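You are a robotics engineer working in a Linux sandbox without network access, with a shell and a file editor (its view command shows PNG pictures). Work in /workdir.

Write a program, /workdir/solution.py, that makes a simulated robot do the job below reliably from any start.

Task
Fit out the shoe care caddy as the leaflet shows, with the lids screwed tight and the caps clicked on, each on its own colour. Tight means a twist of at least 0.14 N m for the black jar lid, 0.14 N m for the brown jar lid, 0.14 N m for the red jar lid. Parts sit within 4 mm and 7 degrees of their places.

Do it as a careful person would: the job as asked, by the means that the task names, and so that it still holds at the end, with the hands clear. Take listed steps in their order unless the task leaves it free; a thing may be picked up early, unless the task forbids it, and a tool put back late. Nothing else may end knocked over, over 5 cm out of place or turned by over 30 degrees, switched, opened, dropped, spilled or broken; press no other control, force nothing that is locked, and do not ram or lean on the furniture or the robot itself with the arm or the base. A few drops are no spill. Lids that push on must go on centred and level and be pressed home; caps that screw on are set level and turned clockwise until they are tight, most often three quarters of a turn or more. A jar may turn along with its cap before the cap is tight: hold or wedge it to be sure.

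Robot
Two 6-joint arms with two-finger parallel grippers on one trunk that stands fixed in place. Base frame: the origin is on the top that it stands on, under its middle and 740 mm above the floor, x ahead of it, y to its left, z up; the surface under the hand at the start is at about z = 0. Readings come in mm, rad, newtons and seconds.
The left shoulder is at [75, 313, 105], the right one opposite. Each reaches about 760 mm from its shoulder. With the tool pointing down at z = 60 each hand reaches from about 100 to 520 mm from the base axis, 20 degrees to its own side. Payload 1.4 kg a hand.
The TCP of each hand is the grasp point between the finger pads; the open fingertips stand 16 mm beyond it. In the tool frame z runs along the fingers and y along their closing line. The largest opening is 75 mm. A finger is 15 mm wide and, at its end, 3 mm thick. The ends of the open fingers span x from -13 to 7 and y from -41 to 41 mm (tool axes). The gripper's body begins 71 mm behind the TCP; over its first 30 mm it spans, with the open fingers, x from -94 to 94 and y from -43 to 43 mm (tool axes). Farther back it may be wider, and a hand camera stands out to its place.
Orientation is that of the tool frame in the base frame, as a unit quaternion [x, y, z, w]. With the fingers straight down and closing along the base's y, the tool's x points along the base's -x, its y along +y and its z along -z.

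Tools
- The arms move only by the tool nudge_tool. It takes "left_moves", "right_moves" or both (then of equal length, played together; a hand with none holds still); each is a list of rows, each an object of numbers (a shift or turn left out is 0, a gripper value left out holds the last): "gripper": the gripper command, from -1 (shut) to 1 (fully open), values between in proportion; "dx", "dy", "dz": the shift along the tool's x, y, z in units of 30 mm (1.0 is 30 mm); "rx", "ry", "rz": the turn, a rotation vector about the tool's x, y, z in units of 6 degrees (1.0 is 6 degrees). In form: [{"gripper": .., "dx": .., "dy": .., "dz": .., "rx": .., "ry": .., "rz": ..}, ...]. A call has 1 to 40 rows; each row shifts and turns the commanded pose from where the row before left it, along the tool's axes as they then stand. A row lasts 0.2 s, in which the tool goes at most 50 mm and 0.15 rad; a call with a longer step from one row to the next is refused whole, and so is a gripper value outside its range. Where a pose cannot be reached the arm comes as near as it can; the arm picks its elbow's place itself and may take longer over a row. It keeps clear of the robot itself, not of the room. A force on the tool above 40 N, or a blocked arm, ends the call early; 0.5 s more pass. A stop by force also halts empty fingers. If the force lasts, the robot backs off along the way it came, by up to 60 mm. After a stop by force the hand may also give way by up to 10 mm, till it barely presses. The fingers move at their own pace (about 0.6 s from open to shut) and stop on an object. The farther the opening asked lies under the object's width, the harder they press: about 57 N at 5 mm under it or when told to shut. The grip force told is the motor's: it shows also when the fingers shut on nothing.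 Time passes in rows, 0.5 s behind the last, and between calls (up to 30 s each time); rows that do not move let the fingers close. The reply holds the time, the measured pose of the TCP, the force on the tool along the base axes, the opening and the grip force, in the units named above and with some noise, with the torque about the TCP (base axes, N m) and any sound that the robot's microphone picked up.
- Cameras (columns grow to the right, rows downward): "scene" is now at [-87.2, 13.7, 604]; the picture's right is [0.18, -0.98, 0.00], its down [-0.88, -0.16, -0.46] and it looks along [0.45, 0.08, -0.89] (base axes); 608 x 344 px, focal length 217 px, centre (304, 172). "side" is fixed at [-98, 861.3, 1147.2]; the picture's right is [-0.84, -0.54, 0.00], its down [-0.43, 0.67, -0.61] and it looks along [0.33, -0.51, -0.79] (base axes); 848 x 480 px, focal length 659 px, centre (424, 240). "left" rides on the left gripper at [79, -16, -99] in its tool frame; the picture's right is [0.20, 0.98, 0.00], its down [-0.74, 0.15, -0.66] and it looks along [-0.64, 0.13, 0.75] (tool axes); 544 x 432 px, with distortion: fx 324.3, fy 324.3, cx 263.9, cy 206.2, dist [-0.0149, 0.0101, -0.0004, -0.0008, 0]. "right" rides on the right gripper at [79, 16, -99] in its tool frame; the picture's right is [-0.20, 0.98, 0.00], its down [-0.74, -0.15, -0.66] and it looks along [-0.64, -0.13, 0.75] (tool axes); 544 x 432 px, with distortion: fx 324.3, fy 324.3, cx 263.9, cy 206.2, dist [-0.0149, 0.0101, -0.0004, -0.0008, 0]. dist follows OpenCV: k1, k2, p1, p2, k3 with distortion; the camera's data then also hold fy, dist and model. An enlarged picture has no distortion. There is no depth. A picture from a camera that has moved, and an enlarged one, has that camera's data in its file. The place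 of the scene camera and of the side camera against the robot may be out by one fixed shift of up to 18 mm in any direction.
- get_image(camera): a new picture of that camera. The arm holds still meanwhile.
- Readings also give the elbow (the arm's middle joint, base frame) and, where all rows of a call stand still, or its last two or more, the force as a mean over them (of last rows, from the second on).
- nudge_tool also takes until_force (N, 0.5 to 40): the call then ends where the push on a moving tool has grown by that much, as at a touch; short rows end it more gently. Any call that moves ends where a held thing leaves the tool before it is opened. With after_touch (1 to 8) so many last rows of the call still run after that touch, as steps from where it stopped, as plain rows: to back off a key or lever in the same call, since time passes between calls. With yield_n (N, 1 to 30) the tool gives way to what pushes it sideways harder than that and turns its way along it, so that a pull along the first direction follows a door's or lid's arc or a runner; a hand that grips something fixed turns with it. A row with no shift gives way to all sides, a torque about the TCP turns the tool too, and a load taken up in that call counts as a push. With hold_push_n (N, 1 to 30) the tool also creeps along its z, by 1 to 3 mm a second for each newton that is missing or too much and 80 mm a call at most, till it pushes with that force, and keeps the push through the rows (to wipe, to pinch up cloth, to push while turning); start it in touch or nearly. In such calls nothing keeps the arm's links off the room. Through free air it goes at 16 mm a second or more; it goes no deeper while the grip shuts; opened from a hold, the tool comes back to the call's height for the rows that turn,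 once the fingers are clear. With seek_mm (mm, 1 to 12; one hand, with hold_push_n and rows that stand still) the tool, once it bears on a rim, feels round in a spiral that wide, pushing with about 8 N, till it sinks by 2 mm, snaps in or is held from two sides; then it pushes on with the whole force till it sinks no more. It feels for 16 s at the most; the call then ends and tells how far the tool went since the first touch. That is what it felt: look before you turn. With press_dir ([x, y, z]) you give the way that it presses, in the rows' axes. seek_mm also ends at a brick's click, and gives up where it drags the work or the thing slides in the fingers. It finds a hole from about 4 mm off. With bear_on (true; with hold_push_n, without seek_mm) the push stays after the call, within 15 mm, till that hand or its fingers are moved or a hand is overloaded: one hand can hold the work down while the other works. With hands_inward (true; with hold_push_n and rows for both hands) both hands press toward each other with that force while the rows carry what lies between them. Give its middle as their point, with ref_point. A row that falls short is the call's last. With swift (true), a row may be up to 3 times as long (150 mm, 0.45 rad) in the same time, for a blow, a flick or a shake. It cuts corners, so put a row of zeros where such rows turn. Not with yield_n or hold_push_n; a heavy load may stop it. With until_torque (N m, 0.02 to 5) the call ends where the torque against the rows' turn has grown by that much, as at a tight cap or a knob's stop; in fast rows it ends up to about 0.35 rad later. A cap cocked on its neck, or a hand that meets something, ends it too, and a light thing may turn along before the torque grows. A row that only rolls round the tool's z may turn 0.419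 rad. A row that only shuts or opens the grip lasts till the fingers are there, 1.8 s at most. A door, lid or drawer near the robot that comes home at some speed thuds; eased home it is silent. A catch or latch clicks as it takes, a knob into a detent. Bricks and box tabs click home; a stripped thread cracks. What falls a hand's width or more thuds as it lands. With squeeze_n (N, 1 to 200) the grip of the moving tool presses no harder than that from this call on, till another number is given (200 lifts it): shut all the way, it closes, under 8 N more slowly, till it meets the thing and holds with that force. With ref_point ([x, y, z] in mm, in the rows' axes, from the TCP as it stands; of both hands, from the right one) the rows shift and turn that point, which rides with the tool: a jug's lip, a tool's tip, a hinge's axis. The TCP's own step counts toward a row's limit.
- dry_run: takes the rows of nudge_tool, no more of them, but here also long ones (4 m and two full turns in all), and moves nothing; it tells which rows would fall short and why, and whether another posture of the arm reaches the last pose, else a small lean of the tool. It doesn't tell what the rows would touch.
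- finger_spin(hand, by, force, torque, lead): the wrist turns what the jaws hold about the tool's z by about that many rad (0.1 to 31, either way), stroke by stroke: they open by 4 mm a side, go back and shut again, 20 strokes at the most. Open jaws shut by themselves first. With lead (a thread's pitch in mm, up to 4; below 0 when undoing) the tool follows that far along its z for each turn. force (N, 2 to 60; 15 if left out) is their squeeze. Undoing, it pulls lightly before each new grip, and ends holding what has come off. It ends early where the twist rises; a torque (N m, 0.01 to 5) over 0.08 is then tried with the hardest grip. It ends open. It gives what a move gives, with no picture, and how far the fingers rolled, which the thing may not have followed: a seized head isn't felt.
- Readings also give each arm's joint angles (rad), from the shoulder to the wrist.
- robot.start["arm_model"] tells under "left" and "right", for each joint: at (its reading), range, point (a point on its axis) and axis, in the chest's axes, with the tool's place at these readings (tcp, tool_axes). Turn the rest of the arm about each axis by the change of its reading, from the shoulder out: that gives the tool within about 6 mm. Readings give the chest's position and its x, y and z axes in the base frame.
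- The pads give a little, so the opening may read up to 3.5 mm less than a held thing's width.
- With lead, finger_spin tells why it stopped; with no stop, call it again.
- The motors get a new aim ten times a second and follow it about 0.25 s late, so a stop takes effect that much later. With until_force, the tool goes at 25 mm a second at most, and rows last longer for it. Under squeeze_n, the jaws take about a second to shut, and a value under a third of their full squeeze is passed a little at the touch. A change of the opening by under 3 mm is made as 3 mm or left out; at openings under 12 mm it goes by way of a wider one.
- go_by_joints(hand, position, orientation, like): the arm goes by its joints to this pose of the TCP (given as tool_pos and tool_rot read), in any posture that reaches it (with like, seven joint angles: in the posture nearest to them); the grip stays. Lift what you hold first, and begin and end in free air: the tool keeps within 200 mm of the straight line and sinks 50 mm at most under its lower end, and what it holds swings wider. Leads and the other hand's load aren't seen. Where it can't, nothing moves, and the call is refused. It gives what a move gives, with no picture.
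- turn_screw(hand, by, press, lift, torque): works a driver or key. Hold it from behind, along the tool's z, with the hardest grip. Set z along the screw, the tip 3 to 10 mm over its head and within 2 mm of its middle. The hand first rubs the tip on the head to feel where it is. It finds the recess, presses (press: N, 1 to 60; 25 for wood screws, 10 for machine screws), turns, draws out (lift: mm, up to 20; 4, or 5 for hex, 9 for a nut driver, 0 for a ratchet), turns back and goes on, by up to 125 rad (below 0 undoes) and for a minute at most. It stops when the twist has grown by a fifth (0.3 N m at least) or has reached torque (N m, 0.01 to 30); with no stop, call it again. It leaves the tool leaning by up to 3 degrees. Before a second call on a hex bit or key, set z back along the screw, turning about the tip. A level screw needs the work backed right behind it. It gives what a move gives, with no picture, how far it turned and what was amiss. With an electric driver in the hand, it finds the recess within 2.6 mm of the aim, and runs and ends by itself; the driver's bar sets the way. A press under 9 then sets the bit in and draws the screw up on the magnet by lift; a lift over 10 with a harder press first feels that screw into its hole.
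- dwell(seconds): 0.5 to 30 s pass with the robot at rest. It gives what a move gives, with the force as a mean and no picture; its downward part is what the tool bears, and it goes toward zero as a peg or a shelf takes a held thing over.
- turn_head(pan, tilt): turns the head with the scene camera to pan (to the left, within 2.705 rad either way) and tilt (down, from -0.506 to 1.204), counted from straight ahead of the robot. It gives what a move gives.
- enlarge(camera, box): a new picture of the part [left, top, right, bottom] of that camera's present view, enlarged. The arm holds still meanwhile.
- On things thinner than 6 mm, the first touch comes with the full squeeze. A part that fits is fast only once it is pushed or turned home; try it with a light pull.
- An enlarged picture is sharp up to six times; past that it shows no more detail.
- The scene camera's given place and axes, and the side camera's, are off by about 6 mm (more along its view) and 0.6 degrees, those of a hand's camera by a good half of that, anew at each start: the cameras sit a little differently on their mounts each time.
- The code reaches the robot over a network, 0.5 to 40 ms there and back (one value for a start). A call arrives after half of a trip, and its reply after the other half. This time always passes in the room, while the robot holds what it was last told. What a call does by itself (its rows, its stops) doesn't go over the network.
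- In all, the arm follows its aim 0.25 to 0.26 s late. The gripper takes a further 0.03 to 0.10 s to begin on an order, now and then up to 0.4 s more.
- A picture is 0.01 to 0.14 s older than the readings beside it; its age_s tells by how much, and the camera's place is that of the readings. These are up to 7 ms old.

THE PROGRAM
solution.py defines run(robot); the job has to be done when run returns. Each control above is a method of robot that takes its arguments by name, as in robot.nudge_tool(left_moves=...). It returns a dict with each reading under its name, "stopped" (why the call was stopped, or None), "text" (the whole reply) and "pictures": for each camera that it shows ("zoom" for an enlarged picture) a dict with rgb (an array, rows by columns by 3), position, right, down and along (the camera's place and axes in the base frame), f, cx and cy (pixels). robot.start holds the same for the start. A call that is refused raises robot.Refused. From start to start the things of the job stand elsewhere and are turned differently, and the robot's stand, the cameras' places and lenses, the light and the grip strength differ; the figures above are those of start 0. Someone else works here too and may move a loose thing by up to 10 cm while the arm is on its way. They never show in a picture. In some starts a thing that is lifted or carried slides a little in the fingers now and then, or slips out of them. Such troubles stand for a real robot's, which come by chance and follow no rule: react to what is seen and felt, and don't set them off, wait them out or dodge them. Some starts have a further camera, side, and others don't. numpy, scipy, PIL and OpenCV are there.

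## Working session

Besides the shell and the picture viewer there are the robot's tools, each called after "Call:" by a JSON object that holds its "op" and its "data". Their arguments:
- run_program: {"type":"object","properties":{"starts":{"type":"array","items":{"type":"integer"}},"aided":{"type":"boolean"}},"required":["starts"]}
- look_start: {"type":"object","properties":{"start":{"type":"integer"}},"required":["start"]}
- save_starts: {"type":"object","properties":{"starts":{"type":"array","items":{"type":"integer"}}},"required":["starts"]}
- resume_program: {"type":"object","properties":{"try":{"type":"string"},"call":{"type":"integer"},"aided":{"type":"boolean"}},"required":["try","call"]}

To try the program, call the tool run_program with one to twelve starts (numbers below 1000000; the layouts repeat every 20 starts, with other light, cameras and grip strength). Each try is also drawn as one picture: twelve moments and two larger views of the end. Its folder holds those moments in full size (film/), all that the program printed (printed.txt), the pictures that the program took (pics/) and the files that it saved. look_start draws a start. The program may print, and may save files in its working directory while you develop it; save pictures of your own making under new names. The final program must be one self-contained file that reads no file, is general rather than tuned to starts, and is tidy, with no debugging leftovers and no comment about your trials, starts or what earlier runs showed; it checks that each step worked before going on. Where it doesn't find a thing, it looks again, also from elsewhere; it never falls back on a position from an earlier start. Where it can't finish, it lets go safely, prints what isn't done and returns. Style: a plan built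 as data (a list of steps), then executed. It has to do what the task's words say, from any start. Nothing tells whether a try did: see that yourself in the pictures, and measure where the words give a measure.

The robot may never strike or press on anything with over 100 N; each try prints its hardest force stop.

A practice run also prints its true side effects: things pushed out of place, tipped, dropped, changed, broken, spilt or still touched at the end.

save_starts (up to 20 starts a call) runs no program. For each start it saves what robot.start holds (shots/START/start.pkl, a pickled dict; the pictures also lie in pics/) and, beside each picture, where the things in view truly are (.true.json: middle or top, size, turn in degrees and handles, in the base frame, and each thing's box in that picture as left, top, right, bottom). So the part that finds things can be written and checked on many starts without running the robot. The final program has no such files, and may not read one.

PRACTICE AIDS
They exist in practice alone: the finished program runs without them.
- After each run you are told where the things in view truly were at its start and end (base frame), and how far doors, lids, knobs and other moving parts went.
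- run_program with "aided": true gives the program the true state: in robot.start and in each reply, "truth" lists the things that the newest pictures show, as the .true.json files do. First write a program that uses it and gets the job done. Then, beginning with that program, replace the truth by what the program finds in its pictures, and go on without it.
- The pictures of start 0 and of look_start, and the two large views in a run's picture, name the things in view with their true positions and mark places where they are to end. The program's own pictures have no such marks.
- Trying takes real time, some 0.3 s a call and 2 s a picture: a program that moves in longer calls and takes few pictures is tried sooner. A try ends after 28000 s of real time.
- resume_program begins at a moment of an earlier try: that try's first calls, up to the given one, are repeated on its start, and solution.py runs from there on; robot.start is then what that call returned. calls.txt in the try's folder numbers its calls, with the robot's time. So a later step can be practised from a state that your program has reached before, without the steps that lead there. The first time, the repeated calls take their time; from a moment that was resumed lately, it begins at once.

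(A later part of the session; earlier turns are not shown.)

```bash
cd /workdir/dev; wc -l *.py; cat kin.py solid.py
```

```text
   69 basic.py
  157 belief.py
   30 bundle.py
   30 dbg.py
   13 f1.py
   20 f2.py
   39 f3.py
   14 g0.py
   40 g1.py
   12 g2.py
   19 g3.py
   34 g4.py
   39 g5.py
   30 g6.py
   61 g7.py
   16 h1.py
   13 h2.py
   17 h3.py
   41 h4.py
   46 h5.py
   36 h6.py
   27 k0.py
   18 k1.py
  129 kin.py
  122 models.py
   18 mont.py
   43 p1.py
   85 parts.py
  219 planning.py
  151 solid.py
  315 vision.py
 1903 total
import numpy as np
from scipy.spatial.transform import Rotation

# ---------------------------------------------------------------- geometry

def rot(axis, angle):
    c, s = np.cos(angle), np.sin(angle)
    if axis == "x":
        return np.array([[1, 0, 0], [0, c, -s], [0, s, c]])
    if axis == "y":
        return np.array([[c, 0, s], [0, 1, 0], [-s, 0, c]])
    return np.array([[c, -s, 0], [s, c, 0], [0, 0, 1]])


def expm(vector):
    return Rotation.from_rotvec(vector).as_matrix()


def logm(matrix):
    return Rotation.from_matrix(matrix[:3, :3]).as_rotvec()


def pose(position=(0, 0, 0), rotation=None):
    out = np.eye(4)
    out[:3, 3] = position
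    if rotation is not None:
        out[:3, :3] = rotation
    return out


def inv(frame):
    return pose(-frame[:3, :3].T @ frame[:3, 3], frame[:3, :3].T)


def apply(frame, points):
    return np.asarray(points, float) @ frame[:3, :3].T + frame[:3, 3]


def shifted(frame, shift):
    return pose(frame[:3, 3] + shift, frame[:3, :3])


def unit(vector):
    vector = np.asarray(vector, float)
    return vector / (np.linalg.norm(vector, axis=-1, keepdims=True) + 1e-12)


def wrap(angle):
    return (angle + np.pi) % (2 * np.pi) - np.pi


def blend(a, b, share):
    return pose(a[:3, 3] + share * (b[:3, 3] - a[:3, 3]),
                a[:3, :3] @ expm(share * logm(a[:3, :3].T @ b[:3, :3])))


def gap(a, b):
    """Distance (mm) and angle (rad) between two poses."""
    return np.linalg.norm(a[:3, 3] - b[:3, 3]), np.linalg.norm(logm(a[:3, :3].T @ b[:3, :3]))


DOWN = np.diag([-1.0, 1.0, -1.0])
UP = np.array([0.0, 0.0, 1.0])
deg = np.radians


def tool_axes(heading, tilt=0.0, lean=0.0):
    """Fingers down; the camera looks toward heading and the fingers tilt that way."""
    return rot("z", heading) @ rot("x", lean) @ rot("y", -tilt) @ DOWN


# -------------------------------------------------------------- kinematics
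# Joints: swing, shoulder, elbow, wrist pitch, wrist lean, roll, all with the
# same sense on both arms.

SIDE = {"left": 1.0, "right": -1.0}
UPPER, FORE, FORE_BEND, WRIST = 264.0, np.hypot(245.0, 60.0), np.arctan2(60.0, 245.0), 74.0
TOOL = np.array([44.0, 0.0, 166.3])
LOW = np.array([-2.4, -1.5, 0.33, -1.5, -1.45, -2.03])
HIGH = np.array([2.4, 2.0, 3.0, 1.52, 1.45, 2.03])


def joints_of(hand, reading):
    q, s = reading, SIDE[hand]
    return np.array([-s * q[0], q[1], q[3], q[4], s * (q[5] - np.pi / 2), s * q[6]])


def chain(hand, q):
    """Tool pose, with a point on each joint's axis and those axes."""
    base = np.array([60.0, 300.0 * SIDE[hand], 105.0])
    swing = rot("z", q[0])
    shoulder = base + 20.0 * swing[:, 0]
    elbow = shoulder + UPPER * swing @ rot("y", q[1])[:, 2]
    knuckle = elbow + FORE * swing @ rot("y", q[1] + q[2] - FORE_BEND)[:, 2]
    pitched = swing @ rot("y", q[1] + q[2] + q[3] - np.pi)
    wrist = knuckle - WRIST * pitched[:, 2]
    leaned = pitched @ rot("x", q[4])
    axes = leaned @ rot("z", q[5]) @ DOWN
    points = np.array([base, shoulder, elbow, knuckle, wrist, wrist])
    spins = np.array([UP, swing[:, 1], swing[:, 1], swing[:, 1], pitched[:, 0], leaned[:, 2]])
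    return pose(wrist + axes @ TOOL, axes), points, spins


def forward(hand, q):
    return chain(hand, q)[0]


def inverse(hand, tool):
    """Joint angles for a tool pose, or None when it is too far away."""
    wrist = tool[:3, 3] - tool[:3, :3] @ TOOL - [60.0, 300.0 * SIDE[hand], 105.0]
    swing = np.arctan2(wrist[1], wrist[0])
    m = rot("z", -swing) @ tool[:3, :3] @ DOWN
    pitch = np.arctan2(m[0, 2], m[2, 2])
    lean = -np.arcsin(np.clip(m[1, 2], -1, 1))
    roll = np.arctan2(m[1, 0], m[1, 1])
    r = np.hypot(wrist[0], wrist[1]) - 20.0 + WRIST * np.sin(pitch)
    z = wrist[2] + WRIST * np.cos(pitch)
    cosine = (r * r + z * z - UPPER ** 2 - FORE ** 2) / (2 * UPPER * FORE)
    if abs(cosine) > 1:
        return None
    bend = np.arccos(cosine)
    shoulder = np.arctan2(r, z) - np.arctan2(FORE * np.sin(bend), UPPER + FORE * cosine)
    elbow = bend + FORE_BEND
    return np.array([swing, shoulder, elbow, pitch + np.pi - shoulder - elbow, lean, roll])


def slack(q):
    """How far the joints are from their limits (below 0: out of reach)."""
    return -1.0 if q is None else float(min((q - LOW).min(), (HIGH - q).min()))
from kin import *
import cv2
from scipy.ndimage import distance_transform_edt
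from scipy.spatial import ConvexHull

# ------------------------------------------------------------------ solids

FAR = 1e6


class Shape:
    """A rigid shape made of convex blocks and of tubes along its z axis.

    A block is (corners, colour); a tube is (x, y, inner radius, outer radius,
    z0, z1, colour).  A colour is RGB, or a pair of them for tops and sides.
    Vague blocks take up room, but have no edges to look for.
    """

    def __init__(self, blocks=(), tubes=(), step=4.0, vague=()):
        sharp, blocks = len(blocks), [*blocks, *vague]
        self.tubes = np.array([t[:6] for t in tubes], float).reshape(-1, 6)
        self.colours = np.array([self._pair(p[-1]) for p in [*blocks, *tubes]])
        faces, points, tangents, self.corners = [], [np.zeros((0, 3))], [np.zeros((0, 3))], []
        for corners, _ in blocks:
            corners = np.array(corners, float)
            hull = ConvexHull(corners)
            faces.append(np.unique(hull.equations.round(4) + 0.0, axis=0))
            self.corners.append(corners)
            on = (np.abs(corners @ faces[-1][:, :3].T + faces[-1][:, 3]) < 0.05) & (len(faces) <= sharp)
            for i, j in zip(*np.nonzero(np.triu(on.astype(int) @ on.T >= 2, 1))):
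                count = int(np.linalg.norm(corners[j] - corners[i]) / step + 0.6)
                share = (np.arange(count)[:, None] + 0.5) / max(count, 1)
                points.append(corners[i] + share * (corners[j] - corners[i]))
                tangents.append(np.tile(unit(corners[j] - corners[i]), (count, 1)))
        self.planes = np.tile([0, 0, 1.0, -FAR], (len(faces), max(map(len, faces), default=0), 1))
        for k, face in enumerate(faces):
            self.planes[k, :len(face)] = face
        for x, y, inner, outer, z0, z1 in self.tubes:
            self.corners.append(np.array([(x + outer * np.cos(a), y + outer * np.sin(a), z)
                                          for a in np.arange(12) * np.pi / 6 for z in (z0, z1)]))
            for radius in {inner, outer} - {0.0}:
                a = np.linspace(0, 2 * np.pi, max(20, int(2 * np.pi * radius / step)), endpoint=False)
                for z in (z0, z1):
                    points.append(np.c_[x + radius * np.cos(a), y + radius * np.sin(a), z + 0 * a])
                    tangents.append(np.c_[-np.sin(a), np.cos(a), 0 * a])
        self.points, self.tangents, self.step = np.vstack(points), np.vstack(tangents), step
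        every = np.vstack(self.corners)
        self.low, self.high = every.min(0), every.max(0)
        self.middle = (self.low + self.high) / 2
        self.radius = np.linalg.norm(self.high - self.low) / 2

    @staticmethod
    def _pair(colour):
        colour = np.array(colour, float)
        return colour if colour.ndim == 2 else np.array([colour, 0.8 * colour])

    def edges(self, eye):
        """Points and tangents of the creases, and of the outline seen from eye."""
        points, tangents = [self.points], [self.tangents]
        for x, y, _, outer, z0, z1 in self.tubes:
            away = np.hypot(eye[0] - x, eye[1] - y)
            count = int((z1 - z0) / self.step + 0.5)
            if away > outer and count:
                z = z0 + (np.arange(count) + 0.5) / count * (z1 - z0)
                for sign in (-1, 1):
                    a = np.arctan2(eye[1] - y, eye[0] - x) + sign * np.arccos(outer / away)
                    points.append(np.c_[x + outer * np.cos(a) + 0 * z, y + outer * np.sin(a) + 0 * z, z])
                    tangents.append(np.tile(UP, (count, 1)))
        return np.vstack(points), np.vstack(tangents)

    def cast(self, eye, rays):
        """For each ray: the distance to the first hit, the normal there and the piece hit."""
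        depths, normals = [], []
        with np.errstate(divide="ignore", invalid="ignore"):
            if len(self.planes):
                rate = np.einsum("ki,mpi->kmp", rays, self.planes[..., :3])
                t = -(self.planes[..., :3] @ eye + self.planes[..., 3]) / (rate + 1e-12)
                entries = np.where(rate < -1e-12, t, -FAR)
                first = entries.max(2)
                hit = (first < np.where(rate >= -1e-12, t, FAR).min(2)) & (first > 0)
                depths.append(np.where(hit, first, FAR))
                normals.append(self.planes[np.arange(len(self.planes)), entries.argmax(2), :3])
            if len(self.tubes):
                x, y, inner, outer, z0, z1 = self.tubes.T
                ox, oy = eye[0] - x, eye[1] - y
                dx, dy, dz = rays.T[:, :, None]
                a, b = dx * dx + dy * dy, dx * ox + dy * oy
                best = np.full(b.shape, FAR)
                normal = np.zeros(b.shape + (3,))
                for radius, sign in ((outer, -1), (inner, 1)):
                    t = (-b + sign * np.sqrt(b * b - a * (ox * ox + oy * oy - radius ** 2))) / a
                    z = eye[2] + t * dz
                    hit = (t > 0) & (t < best) & (z >= z0) & (z <= z1) & (radius > 0)
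                    best[hit] = t[hit]
                    normal[hit] = -sign * unit(np.stack([ox + t * dx, oy + t * dy, 0 * t], -1)[hit])
                t = (np.where(dz < 0, z1, z0) - eye[2]) / dz
                off = np.hypot(ox + t * dx, oy + t * dy)
                hit = (t > 0) & (t < best) & (off >= inner) & (off <= outer)
                best[hit] = t[hit]
                normal[hit] = (-np.sign(dz) + 0 * t)[hit][:, None] * UP
                depths.append(best)
                normals.append(normal)
        depths, normals = np.hstack(depths), np.hstack(normals)
        piece, row = depths.argmin(1), np.arange(len(rays))
        return depths[row, piece], normals[row, piece], piece

    def distance(self, points):
        """A lower bound of the distance from each point to the shape (below 0: inside)."""
        best = np.full(len(points), FAR)
        if len(self.planes):
            out = np.einsum("ki,mpi->kmp", points, self.planes[..., :3]) + self.planes[..., 3]
            best = out.max(2).min(1)
        if len(self.tubes):
            x, y, inner, outer, z0, z1 = self.tubes.T
            off = np.hypot(points[:, :1] - x, points[:, 1:2] - y)
            across = np.maximum(off - outer, np.where(inner > 0, inner - off, -FAR))
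            along = np.maximum(z0 - points[:, 2:], points[:, 2:] - z1)
            out = np.where((across > 0) & (along > 0), np.hypot(across, along), np.maximum(across, along))
            best = np.minimum(best, out.min(1))
        return best


def box(x0, x1, y0, y1, z0, z1):
    return np.array([(x, y, z) for x in (x0, x1) for y in (y0, y1) for z in (z0, z1)], float)


def plate(outline, thickness):
    """Corners of an upright plate with this convex outline in x and z."""
    return [(x, y, z) for x, z in outline for y in (-thickness / 2, thickness / 2)]


TABLE_COLOUR = np.array([180.0, 138.0, 90.0])


def trace(bodies, eye, rays, flat=False):
    """Distance, expected colour and body number (-1: the table) along each ray.
    With flat, each face has either the colour of a top or that of a side."""
    depth = np.where(rays[:, 2] < -0.02, eye[2] / np.maximum(-rays[:, 2], 0.02), FAR / 2)
    colour = np.tile(TABLE_COLOUR, (len(rays), 1))
    owner = np.full(len(rays), -1)
    for number, (shape, frame) in enumerate(bodies):
        to = apply(frame, shape.middle) - eye
        near = np.nonzero(to @ to - np.maximum(rays @ to, 0) ** 2 < shape.radius ** 2)[0]
        if not len(near):
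            continue
        t, normal, piece = shape.cast(apply(inv(frame), eye), rays[near] @ frame[:3, :3])
        first = t < depth[near]
        rows, lit = near[first], np.clip(normal[first] @ frame[2, :3], 0, 1)[:, None]
        depth[rows], owner[rows], lit = t[first], number, lit.round() if flat else lit
        colour[rows] = lit * shape.colours[piece[first], 0] + (1 - lit) * shape.colours[piece[first], 1]
    return depth, colour, owner
```

```bash
cd /workdir/dev; cat vision.py models.py
```

```text
from solid import *

# ------------------------------------------------------------------ vision


class View:
    """A picture without distortion, with the pose of its camera."""

    def __init__(self, picture, frame=None):
        rgb = np.ascontiguousarray(picture["rgb"])
        self.f, self.centre = picture["f"], np.array([picture["cx"], picture["cy"]]) - 0.5
        if picture.get("dist") is not None:
            lens = np.array([[self.f, 0, self.centre[0]], [0, self.f, self.centre[1]], [0, 0, 1]])
            maps = cv2.initUndistortRectifyMap(lens, np.array(picture["dist"], float), None, lens,
                                               rgb.shape[1::-1], cv2.CV_32FC1)
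            rgb = cv2.remap(rgb, *maps, cv2.INTER_CUBIC, borderMode=cv2.BORDER_REPLICATE)
        self.rgb, self.size = rgb, np.array(rgb.shape[1::-1])
        self.soft = cv2.GaussianBlur(rgb.astype(np.float32), (0, 0), 0.7)
        self.told = pose(picture["position"], Rotation.from_matrix(
            np.array([picture["right"], picture["down"], picture["along"]]).T).as_matrix())
        self.frame = self.told if frame is None else frame

    def project(self, points):
        local = apply(inv(self.frame), points)
        return self.centre + self.f * local[..., :2] / np.maximum(local[..., 2:], 1.0)

    def rays(self, pixels):
        flat = (np.asarray(pixels, float) - self.centre) / self.f
        return unit(np.concatenate([flat, np.ones_like(flat[..., :1])], -1)) @ self.frame[:3, :3].T

    def on_level(self, pixels, z):
        rays = self.rays(pixels)
        return self.frame[:3, 3] + rays * (z - self.frame[2, 3]) / rays[..., 2:]

    def inside(self, pixels, margin=3):
        return ((pixels >= margin) & (pixels <= self.size - 1 - margin)).all(-1)

    def sample(self, pixels, image=None):
        flat = np.asarray(pixels, np.float32).reshape(-1, 2)
        padded = np.zeros((-(-len(flat) // 1024) * 1024, 2), np.float32)
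        padded[:len(flat)] = flat
        out = cv2.remap(self.soft if image is None else image, padded.reshape(-1, 1024, 2), None,
                        cv2.INTER_LINEAR, borderMode=cv2.BORDER_REPLICATE)
        return out.reshape(len(padded), -1)[:len(flat)].reshape(np.shape(pixels)[:-1] + (-1,))


def expected_edges(view, shape, frame, others):
    """The edges of a body that the view should show: points and tangents in the
    body's frame, and the colours to their left and right."""
    eye = view.frame[:3, 3]
    points, tangents = shape.edges(apply(inv(frame), eye))
    world = apply(frame, points)
    pixels = view.project(world)
    along = view.project(world + tangents @ frame[:3, :3].T) - pixels
    reach = np.linalg.norm(world - eye, axis=1)
    keep = view.inside(pixels) & (np.linalg.norm(along, axis=1) * reach > 0.2 * view.f)
    points, tangents, pixels, reach = points[keep], tangents[keep], pixels[keep], reach[keep]
    normal = unit(along[keep]) @ [[0, 1], [-1, 0]]
    count = len(points)
    depth, colour, owner = trace([(shape, frame), *others], eye,
                                 view.rays(np.vstack([pixels - 0.3 * normal, pixels + 0.3 * normal])))
    depth, colour, owner = depth.reshape(2, count), colour.reshape(2, count, 3), owner.reshape(2, count)
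    slop = 2.0 + 0.06 * np.sqrt(reach * 15 / view.f * 50)
    keep = ((owner == 0) & (np.abs(depth - reach) < slop + 3)).any(0) & (depth > reach - slop).all(0)
    keep &= np.linalg.norm(colour[1] - colour[0], axis=1) > 22
    return points[keep], tangents[keep], colour[0, keep], colour[1, keep]


def edge_strength(view, pixels, normal, contrast, reach):
    """How much each edge looks as expected at offsets from -reach to reach across it."""
    offsets = np.arange(-reach - 1, reach + 1.01, 0.5)
    line = pixels[:, None] + offsets[:, None] * normal[:, None]
    side = normal[:, None] @ [[0, 1.2], [-1.2, 0]]
    profile = (view.sample(line) + view.sample(line + side) + view.sample(line - side)) / 3
    change = profile[:, 4:] - profile[:, :-4]
    match = np.maximum((change * unit(contrast)[:, None]).sum(-1), 0)
    match *= (match / (np.linalg.norm(change, axis=-1) + 1e-3)) ** 2
    return offsets[2:-2], match * view.inside(line[:, 2:-2], 1)


def nudged(frame, twist):
    """The frame shifted and turned by a twist given in its own axes."""
    return frame @ pose(twist[:3], expm(twist[3:]))


def twist_of(frame, other):
    step = inv(frame) @ other
    return np.r_[step[:3, 3], logm(step)]


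def adjoint(frame):
    """Turns a twist in a frame's own axes into the same motion in its parent's axes."""
    out = np.kron(np.eye(2), frame[:3, :3])
    out[:3, 3:] = np.cross(frame[:3, 3], frame[:3, :3].T).T
    return out


def edge_geometry(view, frame, points, tangents):
    """Pixels and normals of edge points, and how they move with the body's twist."""
    relative = inv(view.frame) @ frame
    local = apply(relative, points)
    depth = np.maximum(local[:, 2:], 1.0)
    pixels = view.centre + view.f * local[:, :2] / depth
    ahead = tangents @ relative[:3, :3].T
    normal = unit(ahead[:, :2] - local[:, :2] / depth * ahead[:, 2:]) @ [[0, 1], [-1, 0]]
    push = view.f / depth * np.c_[normal, -(normal * local[:, :2] / depth).sum(1)] @ relative[:3, :3]
    return pixels, normal, np.c_[push, np.cross(points, push)]


def find_edges(view, frame, edges, reach):
    """Offset (px) from each expected edge to the best match near it, with its quality."""
    points, tangents, left, right = edges
    pixels, normal, jacobian = edge_geometry(view, frame, points, tangents)
    offsets, match = edge_strength(view, pixels, normal, right - left, reach)
    size = np.linalg.norm(right - left, axis=1)[:, None]
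    peak = np.zeros(match.shape, bool)
    peak[:, 1:-1] = (match[:, 1:-1] >= match[:, :-2]) & (match[:, 1:-1] > match[:, 2:])
    quality = np.tanh(match / (4 + 0.25 * size)) * peak
    best = np.clip((quality * np.exp(-0.7 * (offsets / reach) ** 2)).argmax(1), 1, len(offsets) - 2)
    row = np.arange(len(points))
    a, b, c = match[row, best - 1], match[row, best], match[row, best + 1]
    found = offsets[best] + 0.25 * np.clip((a - c) / np.minimum(a - 2 * b + c, -1e-6), -1, 1)
    return found, np.where(quality[row, best] > 0.25, quality[row, best], 0.0), jacobian


def align(view, shape, frame, others, spread, reaches=(6, 4, 3, 2, 2), prior=None):
    """Fit a body's pose to its edges.  spread is the covariance of the prior twist.
    Gives the pose, the information that the picture holds on it, the share of
    the expected edges that were found and their number."""
    prior = frame if prior is None else prior
    stiffness = np.linalg.inv(spread)
    information, share, edges, moved = np.zeros((6, 6)), 0.0, None, FAR
    for reach in reaches:
        if moved > 1.5:
            edges, moved = expected_edges(view, shape, frame, others), 0.0
        if len(edges[0]) < 8:
            return frame, np.zeros((6, 6)), 0.0, 0
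        found, quality, jacobian = find_edges(view, frame, edges, reach)
        offset, step = twist_of(frame, prior), np.zeros(6)
        for scale in (0.6 * reach, 0.4 * reach, 0.25 * reach, 0.25 * reach):
            weight = quality / (1 + ((found - jacobian @ step) / scale) ** 2) ** 2
            weight /= (0.4 + 0.15 * reach) ** 2
            information = jacobian.T @ (weight[:, None] * jacobian)
            step = np.linalg.solve(information + stiffness, jacobian.T @ (weight * found) + stiffness @ offset)
        frame = nudged(frame, step)
        moved += np.abs(jacobian @ step).mean()
        share = float(np.mean((quality > 0) & (np.abs(found - jacobian @ step) < 1.2)))
    return frame, information, share, len(edges[0])


def slide(view, frame, edges, spread, count):
    """The best few poses from a coarse scan that shifts and bends the body's image."""
    points, tangents, left, right = (e[::max(1, len(edges[0]) // 200)] for e in edges)
    pixels = view.project(apply(frame, points))
    flow = np.stack([view.project(apply(nudged(frame, 1e-3 * e), points)) - pixels for e in np.eye(6)], -1) * 1e3
    motion = flow.mean(0)
    cover = motion @ spread @ motion.T + np.eye(2)
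    gain = spread @ motion.T @ np.linalg.inv(cover)
    root = np.linalg.cholesky(spread - gain @ motion @ spread + 1e-12 * np.eye(6))
    _, sizes, ways = np.linalg.svd((flow - motion).reshape(-1, 6) @ root / np.sqrt(len(points)), full_matrices=False)
    turns = min(3, int(sizes[0] / 2.5))
    radius = min(3.0 * np.sqrt(np.linalg.eigvalsh(cover)[-1]), 100.0)
    pitch = max(1.5, radius / 18)
    line = np.arange(-int(radius / pitch) - 1, int(radius / pitch) + 2) * pitch
    shifts = np.stack(np.meshgrid(line, line), -1)
    cost = 0.004 * np.einsum("abi,ij,abj->ab", shifts, np.linalg.inv(cover), shifts)
    image = cv2.GaussianBlur(view.soft, (0, 0), 0.45 * pitch)
    contrast = (right - left).astype(np.float32)
    size = np.linalg.norm(contrast, axis=1)
    found = []
    for sigmas in np.linspace(-2.2, 2.2, 2 * turns + 1) * (turns > 0):
        bent = nudged(frame, sigmas * root @ ways[0])
        pixels, normal, _ = edge_geometry(view, bent, points, tangents)
        spots = (pixels + shifts[:, :, None]).astype(np.float32)
        half = (0.8 * pitch * normal).astype(np.float32)
        change = view.sample(spots + half, image) - view.sample(spots - half, image)
        match = np.maximum(np.einsum("abki,ki->abk", change, contrast / size[:, None]), 0)
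        match *= match * match / (np.einsum("abki,abki->abk", change, change) + 1e-3)
        score = np.tanh(match / (4 + 0.25 * size)).mean(-1) - cost - 0.004 * sigmas ** 2
        found += [(score[a, b], bent, shifts[a, b])
                  for a, b in np.argwhere(score >= cv2.dilate(score, np.ones((3, 3))))]
    found.sort(key=lambda entry: -entry[0])
    return [nudged(bent, gain @ shift) for _, bent, shift in found[:count]]


def shake(view, frame, edges, spread, reach):
    """The pose nearby that puts most expected edges on real ones, by random search."""
    points, tangents, left, right = (e[::max(1, len(edges[0]) // 400)] for e in edges)
    pixels, normal, jacobian = edge_geometry(view, frame, points, tangents)
    offsets, match = edge_strength(view, pixels, normal, right - left, reach)
    match = np.tanh(match / (4 + 0.25 * np.linalg.norm(right - left, axis=1)[:, None])).astype(np.float32)
    stiffness = np.linalg.inv(spread)
    cover = np.linalg.inv(stiffness + jacobian.T @ jacobian / len(points) / (0.25 * reach) ** 2)
    mean, random = np.zeros(6), np.random.default_rng(0)
    for blur in (3.0, 2.5, 2.0, 1.5, 1.0, 1.0):
        table = np.pad(cv2.GaussianBlur(match, (15, 1), blur), ((0, 0), (1, 1)))
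        twists = mean + random.standard_normal((400, 6)) @ np.linalg.cholesky(cover).T
        column = np.clip(np.rint((twists @ jacobian.T - offsets[0]) * 2) + 1, 0, len(offsets) + 1)
        score = table[np.arange(len(points)), column.astype(int)].mean(1)
        score -= 0.002 * np.einsum("ki,ij,kj->k", twists, stiffness, twists)
        best = twists[np.argsort(-score)[:30]]
        mean, cover = best.mean(0), 0.75 * np.cov(best.T) + 0.2 * cover
    return nudged(frame, mean)


def search(view, shape, frame, others, spread, tries=3):
    """Like align, for a body that may be far from where it is expected."""
    edges = expected_edges(view, shape, frame, others)
    best = frame, np.zeros((6, 6)), 0.0, 0
    if len(edges[0]) < 8:
        return best
    for start in slide(view, frame, edges, spread, tries):
        start = shake(view, start, edges, spread, 12)
        result = align(view, shape, start, others, spread, (5, 4, 3, 2, 2), frame)
        if result[2] > best[2]:
            best = result
        if best[2] > 0.8:
            break
    return best


def likeness(colours, colour):
    """Near 1 where a colour could be the given one in more or less light."""
    ratio = np.log(colours + 25.0) - np.log(np.asarray(colour, np.float32) + 25.0)
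    shade = ratio.mean(-1)
    return np.exp(-0.5 * (shade / 0.38) ** 2 - 0.5 * ((ratio * ratio).sum(-1) - 3 * shade * shade) / 0.17 ** 2)


def balance(view, bodies):
    """Take the camera's exposure and colour cast out of the view."""
    pixels = np.random.default_rng(0).uniform(0, 1, (500, 2)) * view.size
    expected = trace(bodies, view.frame[:3, 3], view.rays(pixels))[1]
    seen = view.sample(pixels)
    good = likeness(seen, expected) > 0.15
    if good.sum() > 40:
        gain = np.median((expected[good] + 5) / (seen[good] + 5), axis=0)
        view.soft = view.soft * np.clip(gain, 0.7, 1.4).astype(np.float32)


def surface(view, shape, frame, others, count):
    """Points that the body covers in the view and points just beside it, each
    with the body's colour there and a mark (1 on it, -1 beside it)."""
    eye = view.frame[:3, 3]
    corners = view.project(apply(frame, np.vstack(shape.corners)))
    hull = cv2.contourArea(cv2.convexHull(corners.astype(np.float32)))
    pitch = np.sqrt(min(hull, 4 * view.size.prod()) / count) + 0.1
    low = np.maximum(corners.min(0), -view.size) - 2 * pitch
    high = np.minimum(corners.max(0), 2 * view.size) + 2 * pitch
    grid = np.stack(np.meshgrid(np.arange(low[0], high[0], pitch), np.arange(low[1], high[1], pitch)), -1)
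    rays = view.rays(grid.reshape(-1, 2))
    depth, colour, owner = trace([(shape, frame), *others], eye, rays, flat=True)
    on = (owner == 0).reshape(grid.shape[:2])
    if not on.any():
        return np.zeros((0, 3)), np.zeros((0, 3)), np.zeros(0)
    away, nearest = distance_transform_edt(~on, return_indices=True)
    source = np.ravel_multi_index(nearest, on.shape).ravel()
    keep = (away.ravel() < 1.5) & (depth > depth[source] - 12)
    points = apply(inv(frame), eye + rays * depth[source, None])
    return points[keep], colour[source][keep], np.where(on.ravel(), 1, -1)[keep]


def silhouette(view, shape, frame):
    mask = np.zeros(view.size[::-1], np.uint8)
    for corners in shape.corners:
        if apply(inv(view.frame) @ frame, corners)[:, 2].min() > 5:
            cv2.fillConvexPoly(mask, cv2.convexHull(np.rint(view.project(apply(frame, corners))).astype(np.int32)), 1)
    return mask > 0


def scan(view, shape, frames, rivals, radius, pitch, count=6):
    """Slide a body over the table from each of the given poses, as far as radius, and
    give the poses in which its colours fit best.  Rivals are bodies already known."""
    line = np.arange(-int(radius / pitch), int(radius / pitch) + 1) * pitch
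    shifts = np.stack(np.meshgrid(line, line, [0.0]), -1).reshape(-1, 3)
    palette = shape.colours.reshape(-1, 3)
    palette = palette[np.sort(np.unique(palette, axis=0, return_index=True)[1])]
    maps = np.array([likeness(view.soft, colour) for colour in palette], np.float32)
    for rival, frame in rivals:
        alike = likeness(rival.colours.reshape(-1, 1, 3), palette).max(0) > 0.4
        if alike.any():
            maps[alike] *= np.where(silhouette(view, rival, frame), 0.3, 1).astype(np.float32)
    maps = np.pad(maps, ((0, 0), (1, 1), (1, 1)), constant_values=0.25)
    moves = (shifts @ view.frame[:3, :3]).astype(np.float32)
    found = []
    for frame in frames:
        points, colours, marks = surface(view, shape, frame, [], 130)
        if (marks > 0).sum() < 8 or (marks < 0).sum() < 4:
            continue
        which = np.abs(colours[:, None] - palette).sum(-1).argmin(1)
        local = apply(inv(view.frame) @ frame, points).astype(np.float32)

        def fit(rows, picks):
            moved = local[picks] + moves[rows, None]
            pixels = view.centre + 1.5 + view.f * moved[..., :2] / np.maximum(moved[..., 2:], 1.0)
            u, v = np.clip(pixels, 0, view.size + 1).astype(int).transpose(2, 0, 1)
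            return maps[which[picks], v, u].mean(1)

        on, beside = np.nonzero(marks > 0)[0], np.nonzero(marks < 0)[0]
        score = fit(slice(None), on[::len(on) // 8])
        rows = np.nonzero(score > max(0.15, 0.4 * score.max()))[0]
        score = np.zeros(len(shifts), np.float32)
        groups = [on[which[on] == colour] for colour in np.unique(which[on])]
        score[rows] = np.exp(sum(len(group) / len(on) * np.log(fit(rows, group) + 0.02) for group in groups))
        score[rows] *= 1 - 0.9 * fit(rows, beside)
        peaks = (score >= cv2.dilate(score.reshape(len(line), -1), np.ones((5, 5))).ravel()) & (score > 0.08)
        found += [(float(score[k]), shifted(frame, shifts[k])) for k in np.nonzero(peaks)[0]]
    return [frame for _, frame in sorted(found, key=lambda entry: -entry[0])[:count]]


def colour_fit(view, shape, frame, others):
    """How well the pixels that a body should cover have its colours (0 to 1)."""
    points, colours, marks = surface(view, shape, frame, others, 300)
    pixels = view.project(apply(frame, points))
    keep = (marks > 0) & view.inside(pixels)
    return float(likeness(view.sample(pixels[keep]), colours[keep]).mean()) if keep.sum() > 3 else 0.0
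from vision import *
from dataclasses import dataclass, replace
from functools import lru_cache

# ------------------------------------------------------------------ models
# Sizes in mm.  Each thing's frame is at the middle of its underside.

PAINT = {"red": ((198, 48, 55), (140, 30, 32)), "brown": ((166, 89, 42), (130, 64, 27)),
         "black": ((48, 45, 48), (32, 29, 29)), "white": ((228, 218, 212), (212, 202, 192)),
         "blue": ((47, 86, 149), (34, 66, 123))}
WALNUT, WALNUT_FLOOR = ((130, 82, 58), (78, 42, 26)), ((80, 48, 34), (80, 48, 34))
BEECH, BRISTLE = ((232, 210, 158), (182, 141, 88)), ((231, 211, 159), (168, 134, 94))
BRASS, AMBER = ((220, 185, 80), (90, 50, 12)), ((225, 182, 85), (218, 150, 30))
FELT, SPONGE = ((122, 115, 117), (90, 85, 87)), ((98, 89, 81), (80, 73, 68))
HOLDER, CHOCK = ((205, 155, 95), (145, 98, 55)), ((140, 86, 44), (95, 55, 26))
TUB, PAPER = ((228, 218, 205), (205, 194, 182)), ((228, 218, 210), (228, 218, 210))
DARK = ((50, 46, 46), (50, 46, 46))
BOTH = (-1, 1)
FLOOR, RIM, MAT_TOP = 6.0, 50.0, 8.0


def socket(x, y, z0, z1, colour):
    """The four walls of a slot for the shoe horn."""
    return ([(box(x - 15.9, x + 15.9, y + s * 4.3, y + s * 6.65, z0, z1), colour) for s in BOTH]
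            + [(box(x + s * 13.5, x + s * 15.9, y - 4.3, y + 4.3, z0, z1), colour) for s in BOTH])


def caddy_shape():
    x, y = 142.3, 87.3
    blocks = [(box(-x, x, -y, y, 0, FLOOR), WALNUT_FLOOR), *socket(20, 49, FLOOR, 36.3, WALNUT)]
    for s in BOTH:
        blocks += [(box(-150, 150, s * y, s * 95, 0, RIM), WALNUT), (box(s * x, s * 150, -y, y, 0, RIM), WALNUT)]
        for t in BOTH:
            blocks.append((box(s * x, s * (x - 5), t * 3.5, t * 8, FLOOR, 48.7), WALNUT))
            blocks += [(box(u * 47.5 + t * 3.5, u * 47.5 + t * 7.8, s * y, s * (y - 5), FLOOR, 48.7), WALNUT)
                       for u in BOTH]
    tubes = [(x, -45, 25.6, 29.8, FLOOR, 17.6, WALNUT) for x in (-95, 0, 95)]
    tubes += [(x, 49, 8.2, 12.2, FLOOR, 37.6, BRASS) for x in (-117, -22, 73)]
    tubes += [(x, 49, 15.5, 19.4, FLOOR, 25.6, WALNUT) for x in (-76, 114)]
    return Shape(blocks, tubes, step=3)


def rack_shape():
    blocks = [(box(-145, 145, -215, 24.5, 0, MAT_TOP), FELT), *socket(100, -177, MAT_TOP, 36.3, HOLDER)]
    blocks += [(box(s * 64.4, s * 80, y + t * 3.5, y + t * 8.1, MAT_TOP, 21.6), CHOCK)
               for s in BOTH for t in BOTH for y in (0, -55, -110)]
    return Shape(blocks, [(x, -177, 9.9, 12.2, MAT_TOP, 38.2, HOLDER) for x in (35, -35, -105)])


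def tub_shape(a, b, height, cloth_height, cloth):
    levels = ((7, 0), (0, height))
    walls = [[(t * (a - c), s * (b - c - w), z) for t in BOTH for c, z in levels for w in (0, 6)] for s in BOTH]
    walls += [[(s * (a - c - w), t * (b - c - 6), z) for t in BOTH for c, z in levels for w in (0, 6)] for s in BOTH]
    heap = box(35 - a, a - 35, 20 - b, b - 20, 0, cloth_height)
    return Shape([(wall, TUB) for wall in walls], step=5,
                 vague=[(heap, (cloth, cloth)), (box(7 - a, a - 7, 7 - b, b - 7, 0, 4), (TUB[1], TUB[1]))])


def leaflet_shape(height):
    corners = [(0.553 * z + d, y, z) for z in (0, height) for y in (-212, 212) for d in (0, 4)]
    return Shape([(corners, PAPER)], step=6)


def divider_shape():
    blocks = [box(-86, -3.7, -3, 3, 0, 42), box(3.7, 86, -3, 3, 0, 42), box(-3.7, 3.7, -3, 3, 0, 21)]
    return Shape([(block, BEECH) for block in blocks], step=3)


def mirrored(outline):
    return [(s * x, z) for x, z in outline for s in BOTH]


def panel_shape():
    blocks = [box(-43.9, 43.9, -3, 3, 0, 42), plate(mirrored([(111, 42), (92.5, 70)]), 6),
              plate(mirrored([(75.2, 96), (62, 116)]), 6)]
    for s in BOTH:
        blocks += [box(s * 51.1, s * 141, -3, 3, 0, 42), box(s * 43.9, s * 51.1, -3, 3, 21.5, 42),
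                   plate([(s * 43, 70), (s * 43, 96), (s * 75.2, 96), (s * 92.5, 70)], 6)]
    return Shape([(block, BEECH) for block in blocks])


def horn_shape():
    outlines = [(11, 0), (11, 40)], [(11, 40), (17.7, 92), (15, 105), (7, 112)]
    return Shape([(plate(mirrored(outline), 4), AMBER) for outline in outlines], step=2.5)


def turned(*sections):
    return Shape(tubes=[(0, 0, *section) for section in sections], step=2.5)


def dauber_shape(paint):
    return turned((0, 7.65, 0, 82, paint), (0, 12, 82, 94, paint), (0, 12.2, 94, 103, BRISTLE),
                  (0, 13.1, 103, 112, BRISTLE))


def jar_shape(paint):
    return turned((0, 25, 0, 33.5, paint), (19.3, 21.9, 33.5, 46, PAINT["white"]), (0, 19.3, 33.5, 46, paint))


def lid_shape(paint):
    return turned((23, 26.2, 0, 12.5, paint), (0, 26.2, 12.5, 14.5, paint))


def bottle_shape(paint):
    return turned((0, 15, 0, 74, paint), (0, 11.6, 74, 85.5, paint), (0, 9.8, 85.5, 93, SPONGE))


def cap_shape(paint):
    return turned((12, 14.9, 0, 22, paint), (0, 14.9, 22, 24, paint))


# A finger's sections from the tip back: z, x from, x to, inner face, outer face.
FINGER = np.array([(15.6, -5.5, 6.0, 0.0, 3.2), (-6.4, -27.7, 5.4, 1.2, 7.0), (-28.4, -46.8, 4.9, 2.5, 16.1),
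                   (-48.4, -70.0, 4.3, 3.6, 25.0), (-62.4, -90.0, 3.9, 4.3, 25.0)])


@lru_cache(maxsize=None)
def gripper_shape(opening):
    blocks = [([(x, s * (opening / 2 + y), z) for z, *span in FINGER[k:k + 2] for x in span[:2] for y in span[2:]], DARK)
              for k in range(len(FINGER) - 1) for s in BOTH]
    body = [(box(-92, 4, -66, 66, -90, -57), DARK), (box(-76, -12, -32, 32, -200, -90), DARK)]
    return Shape(blocks, step=2.5, vague=body)
```

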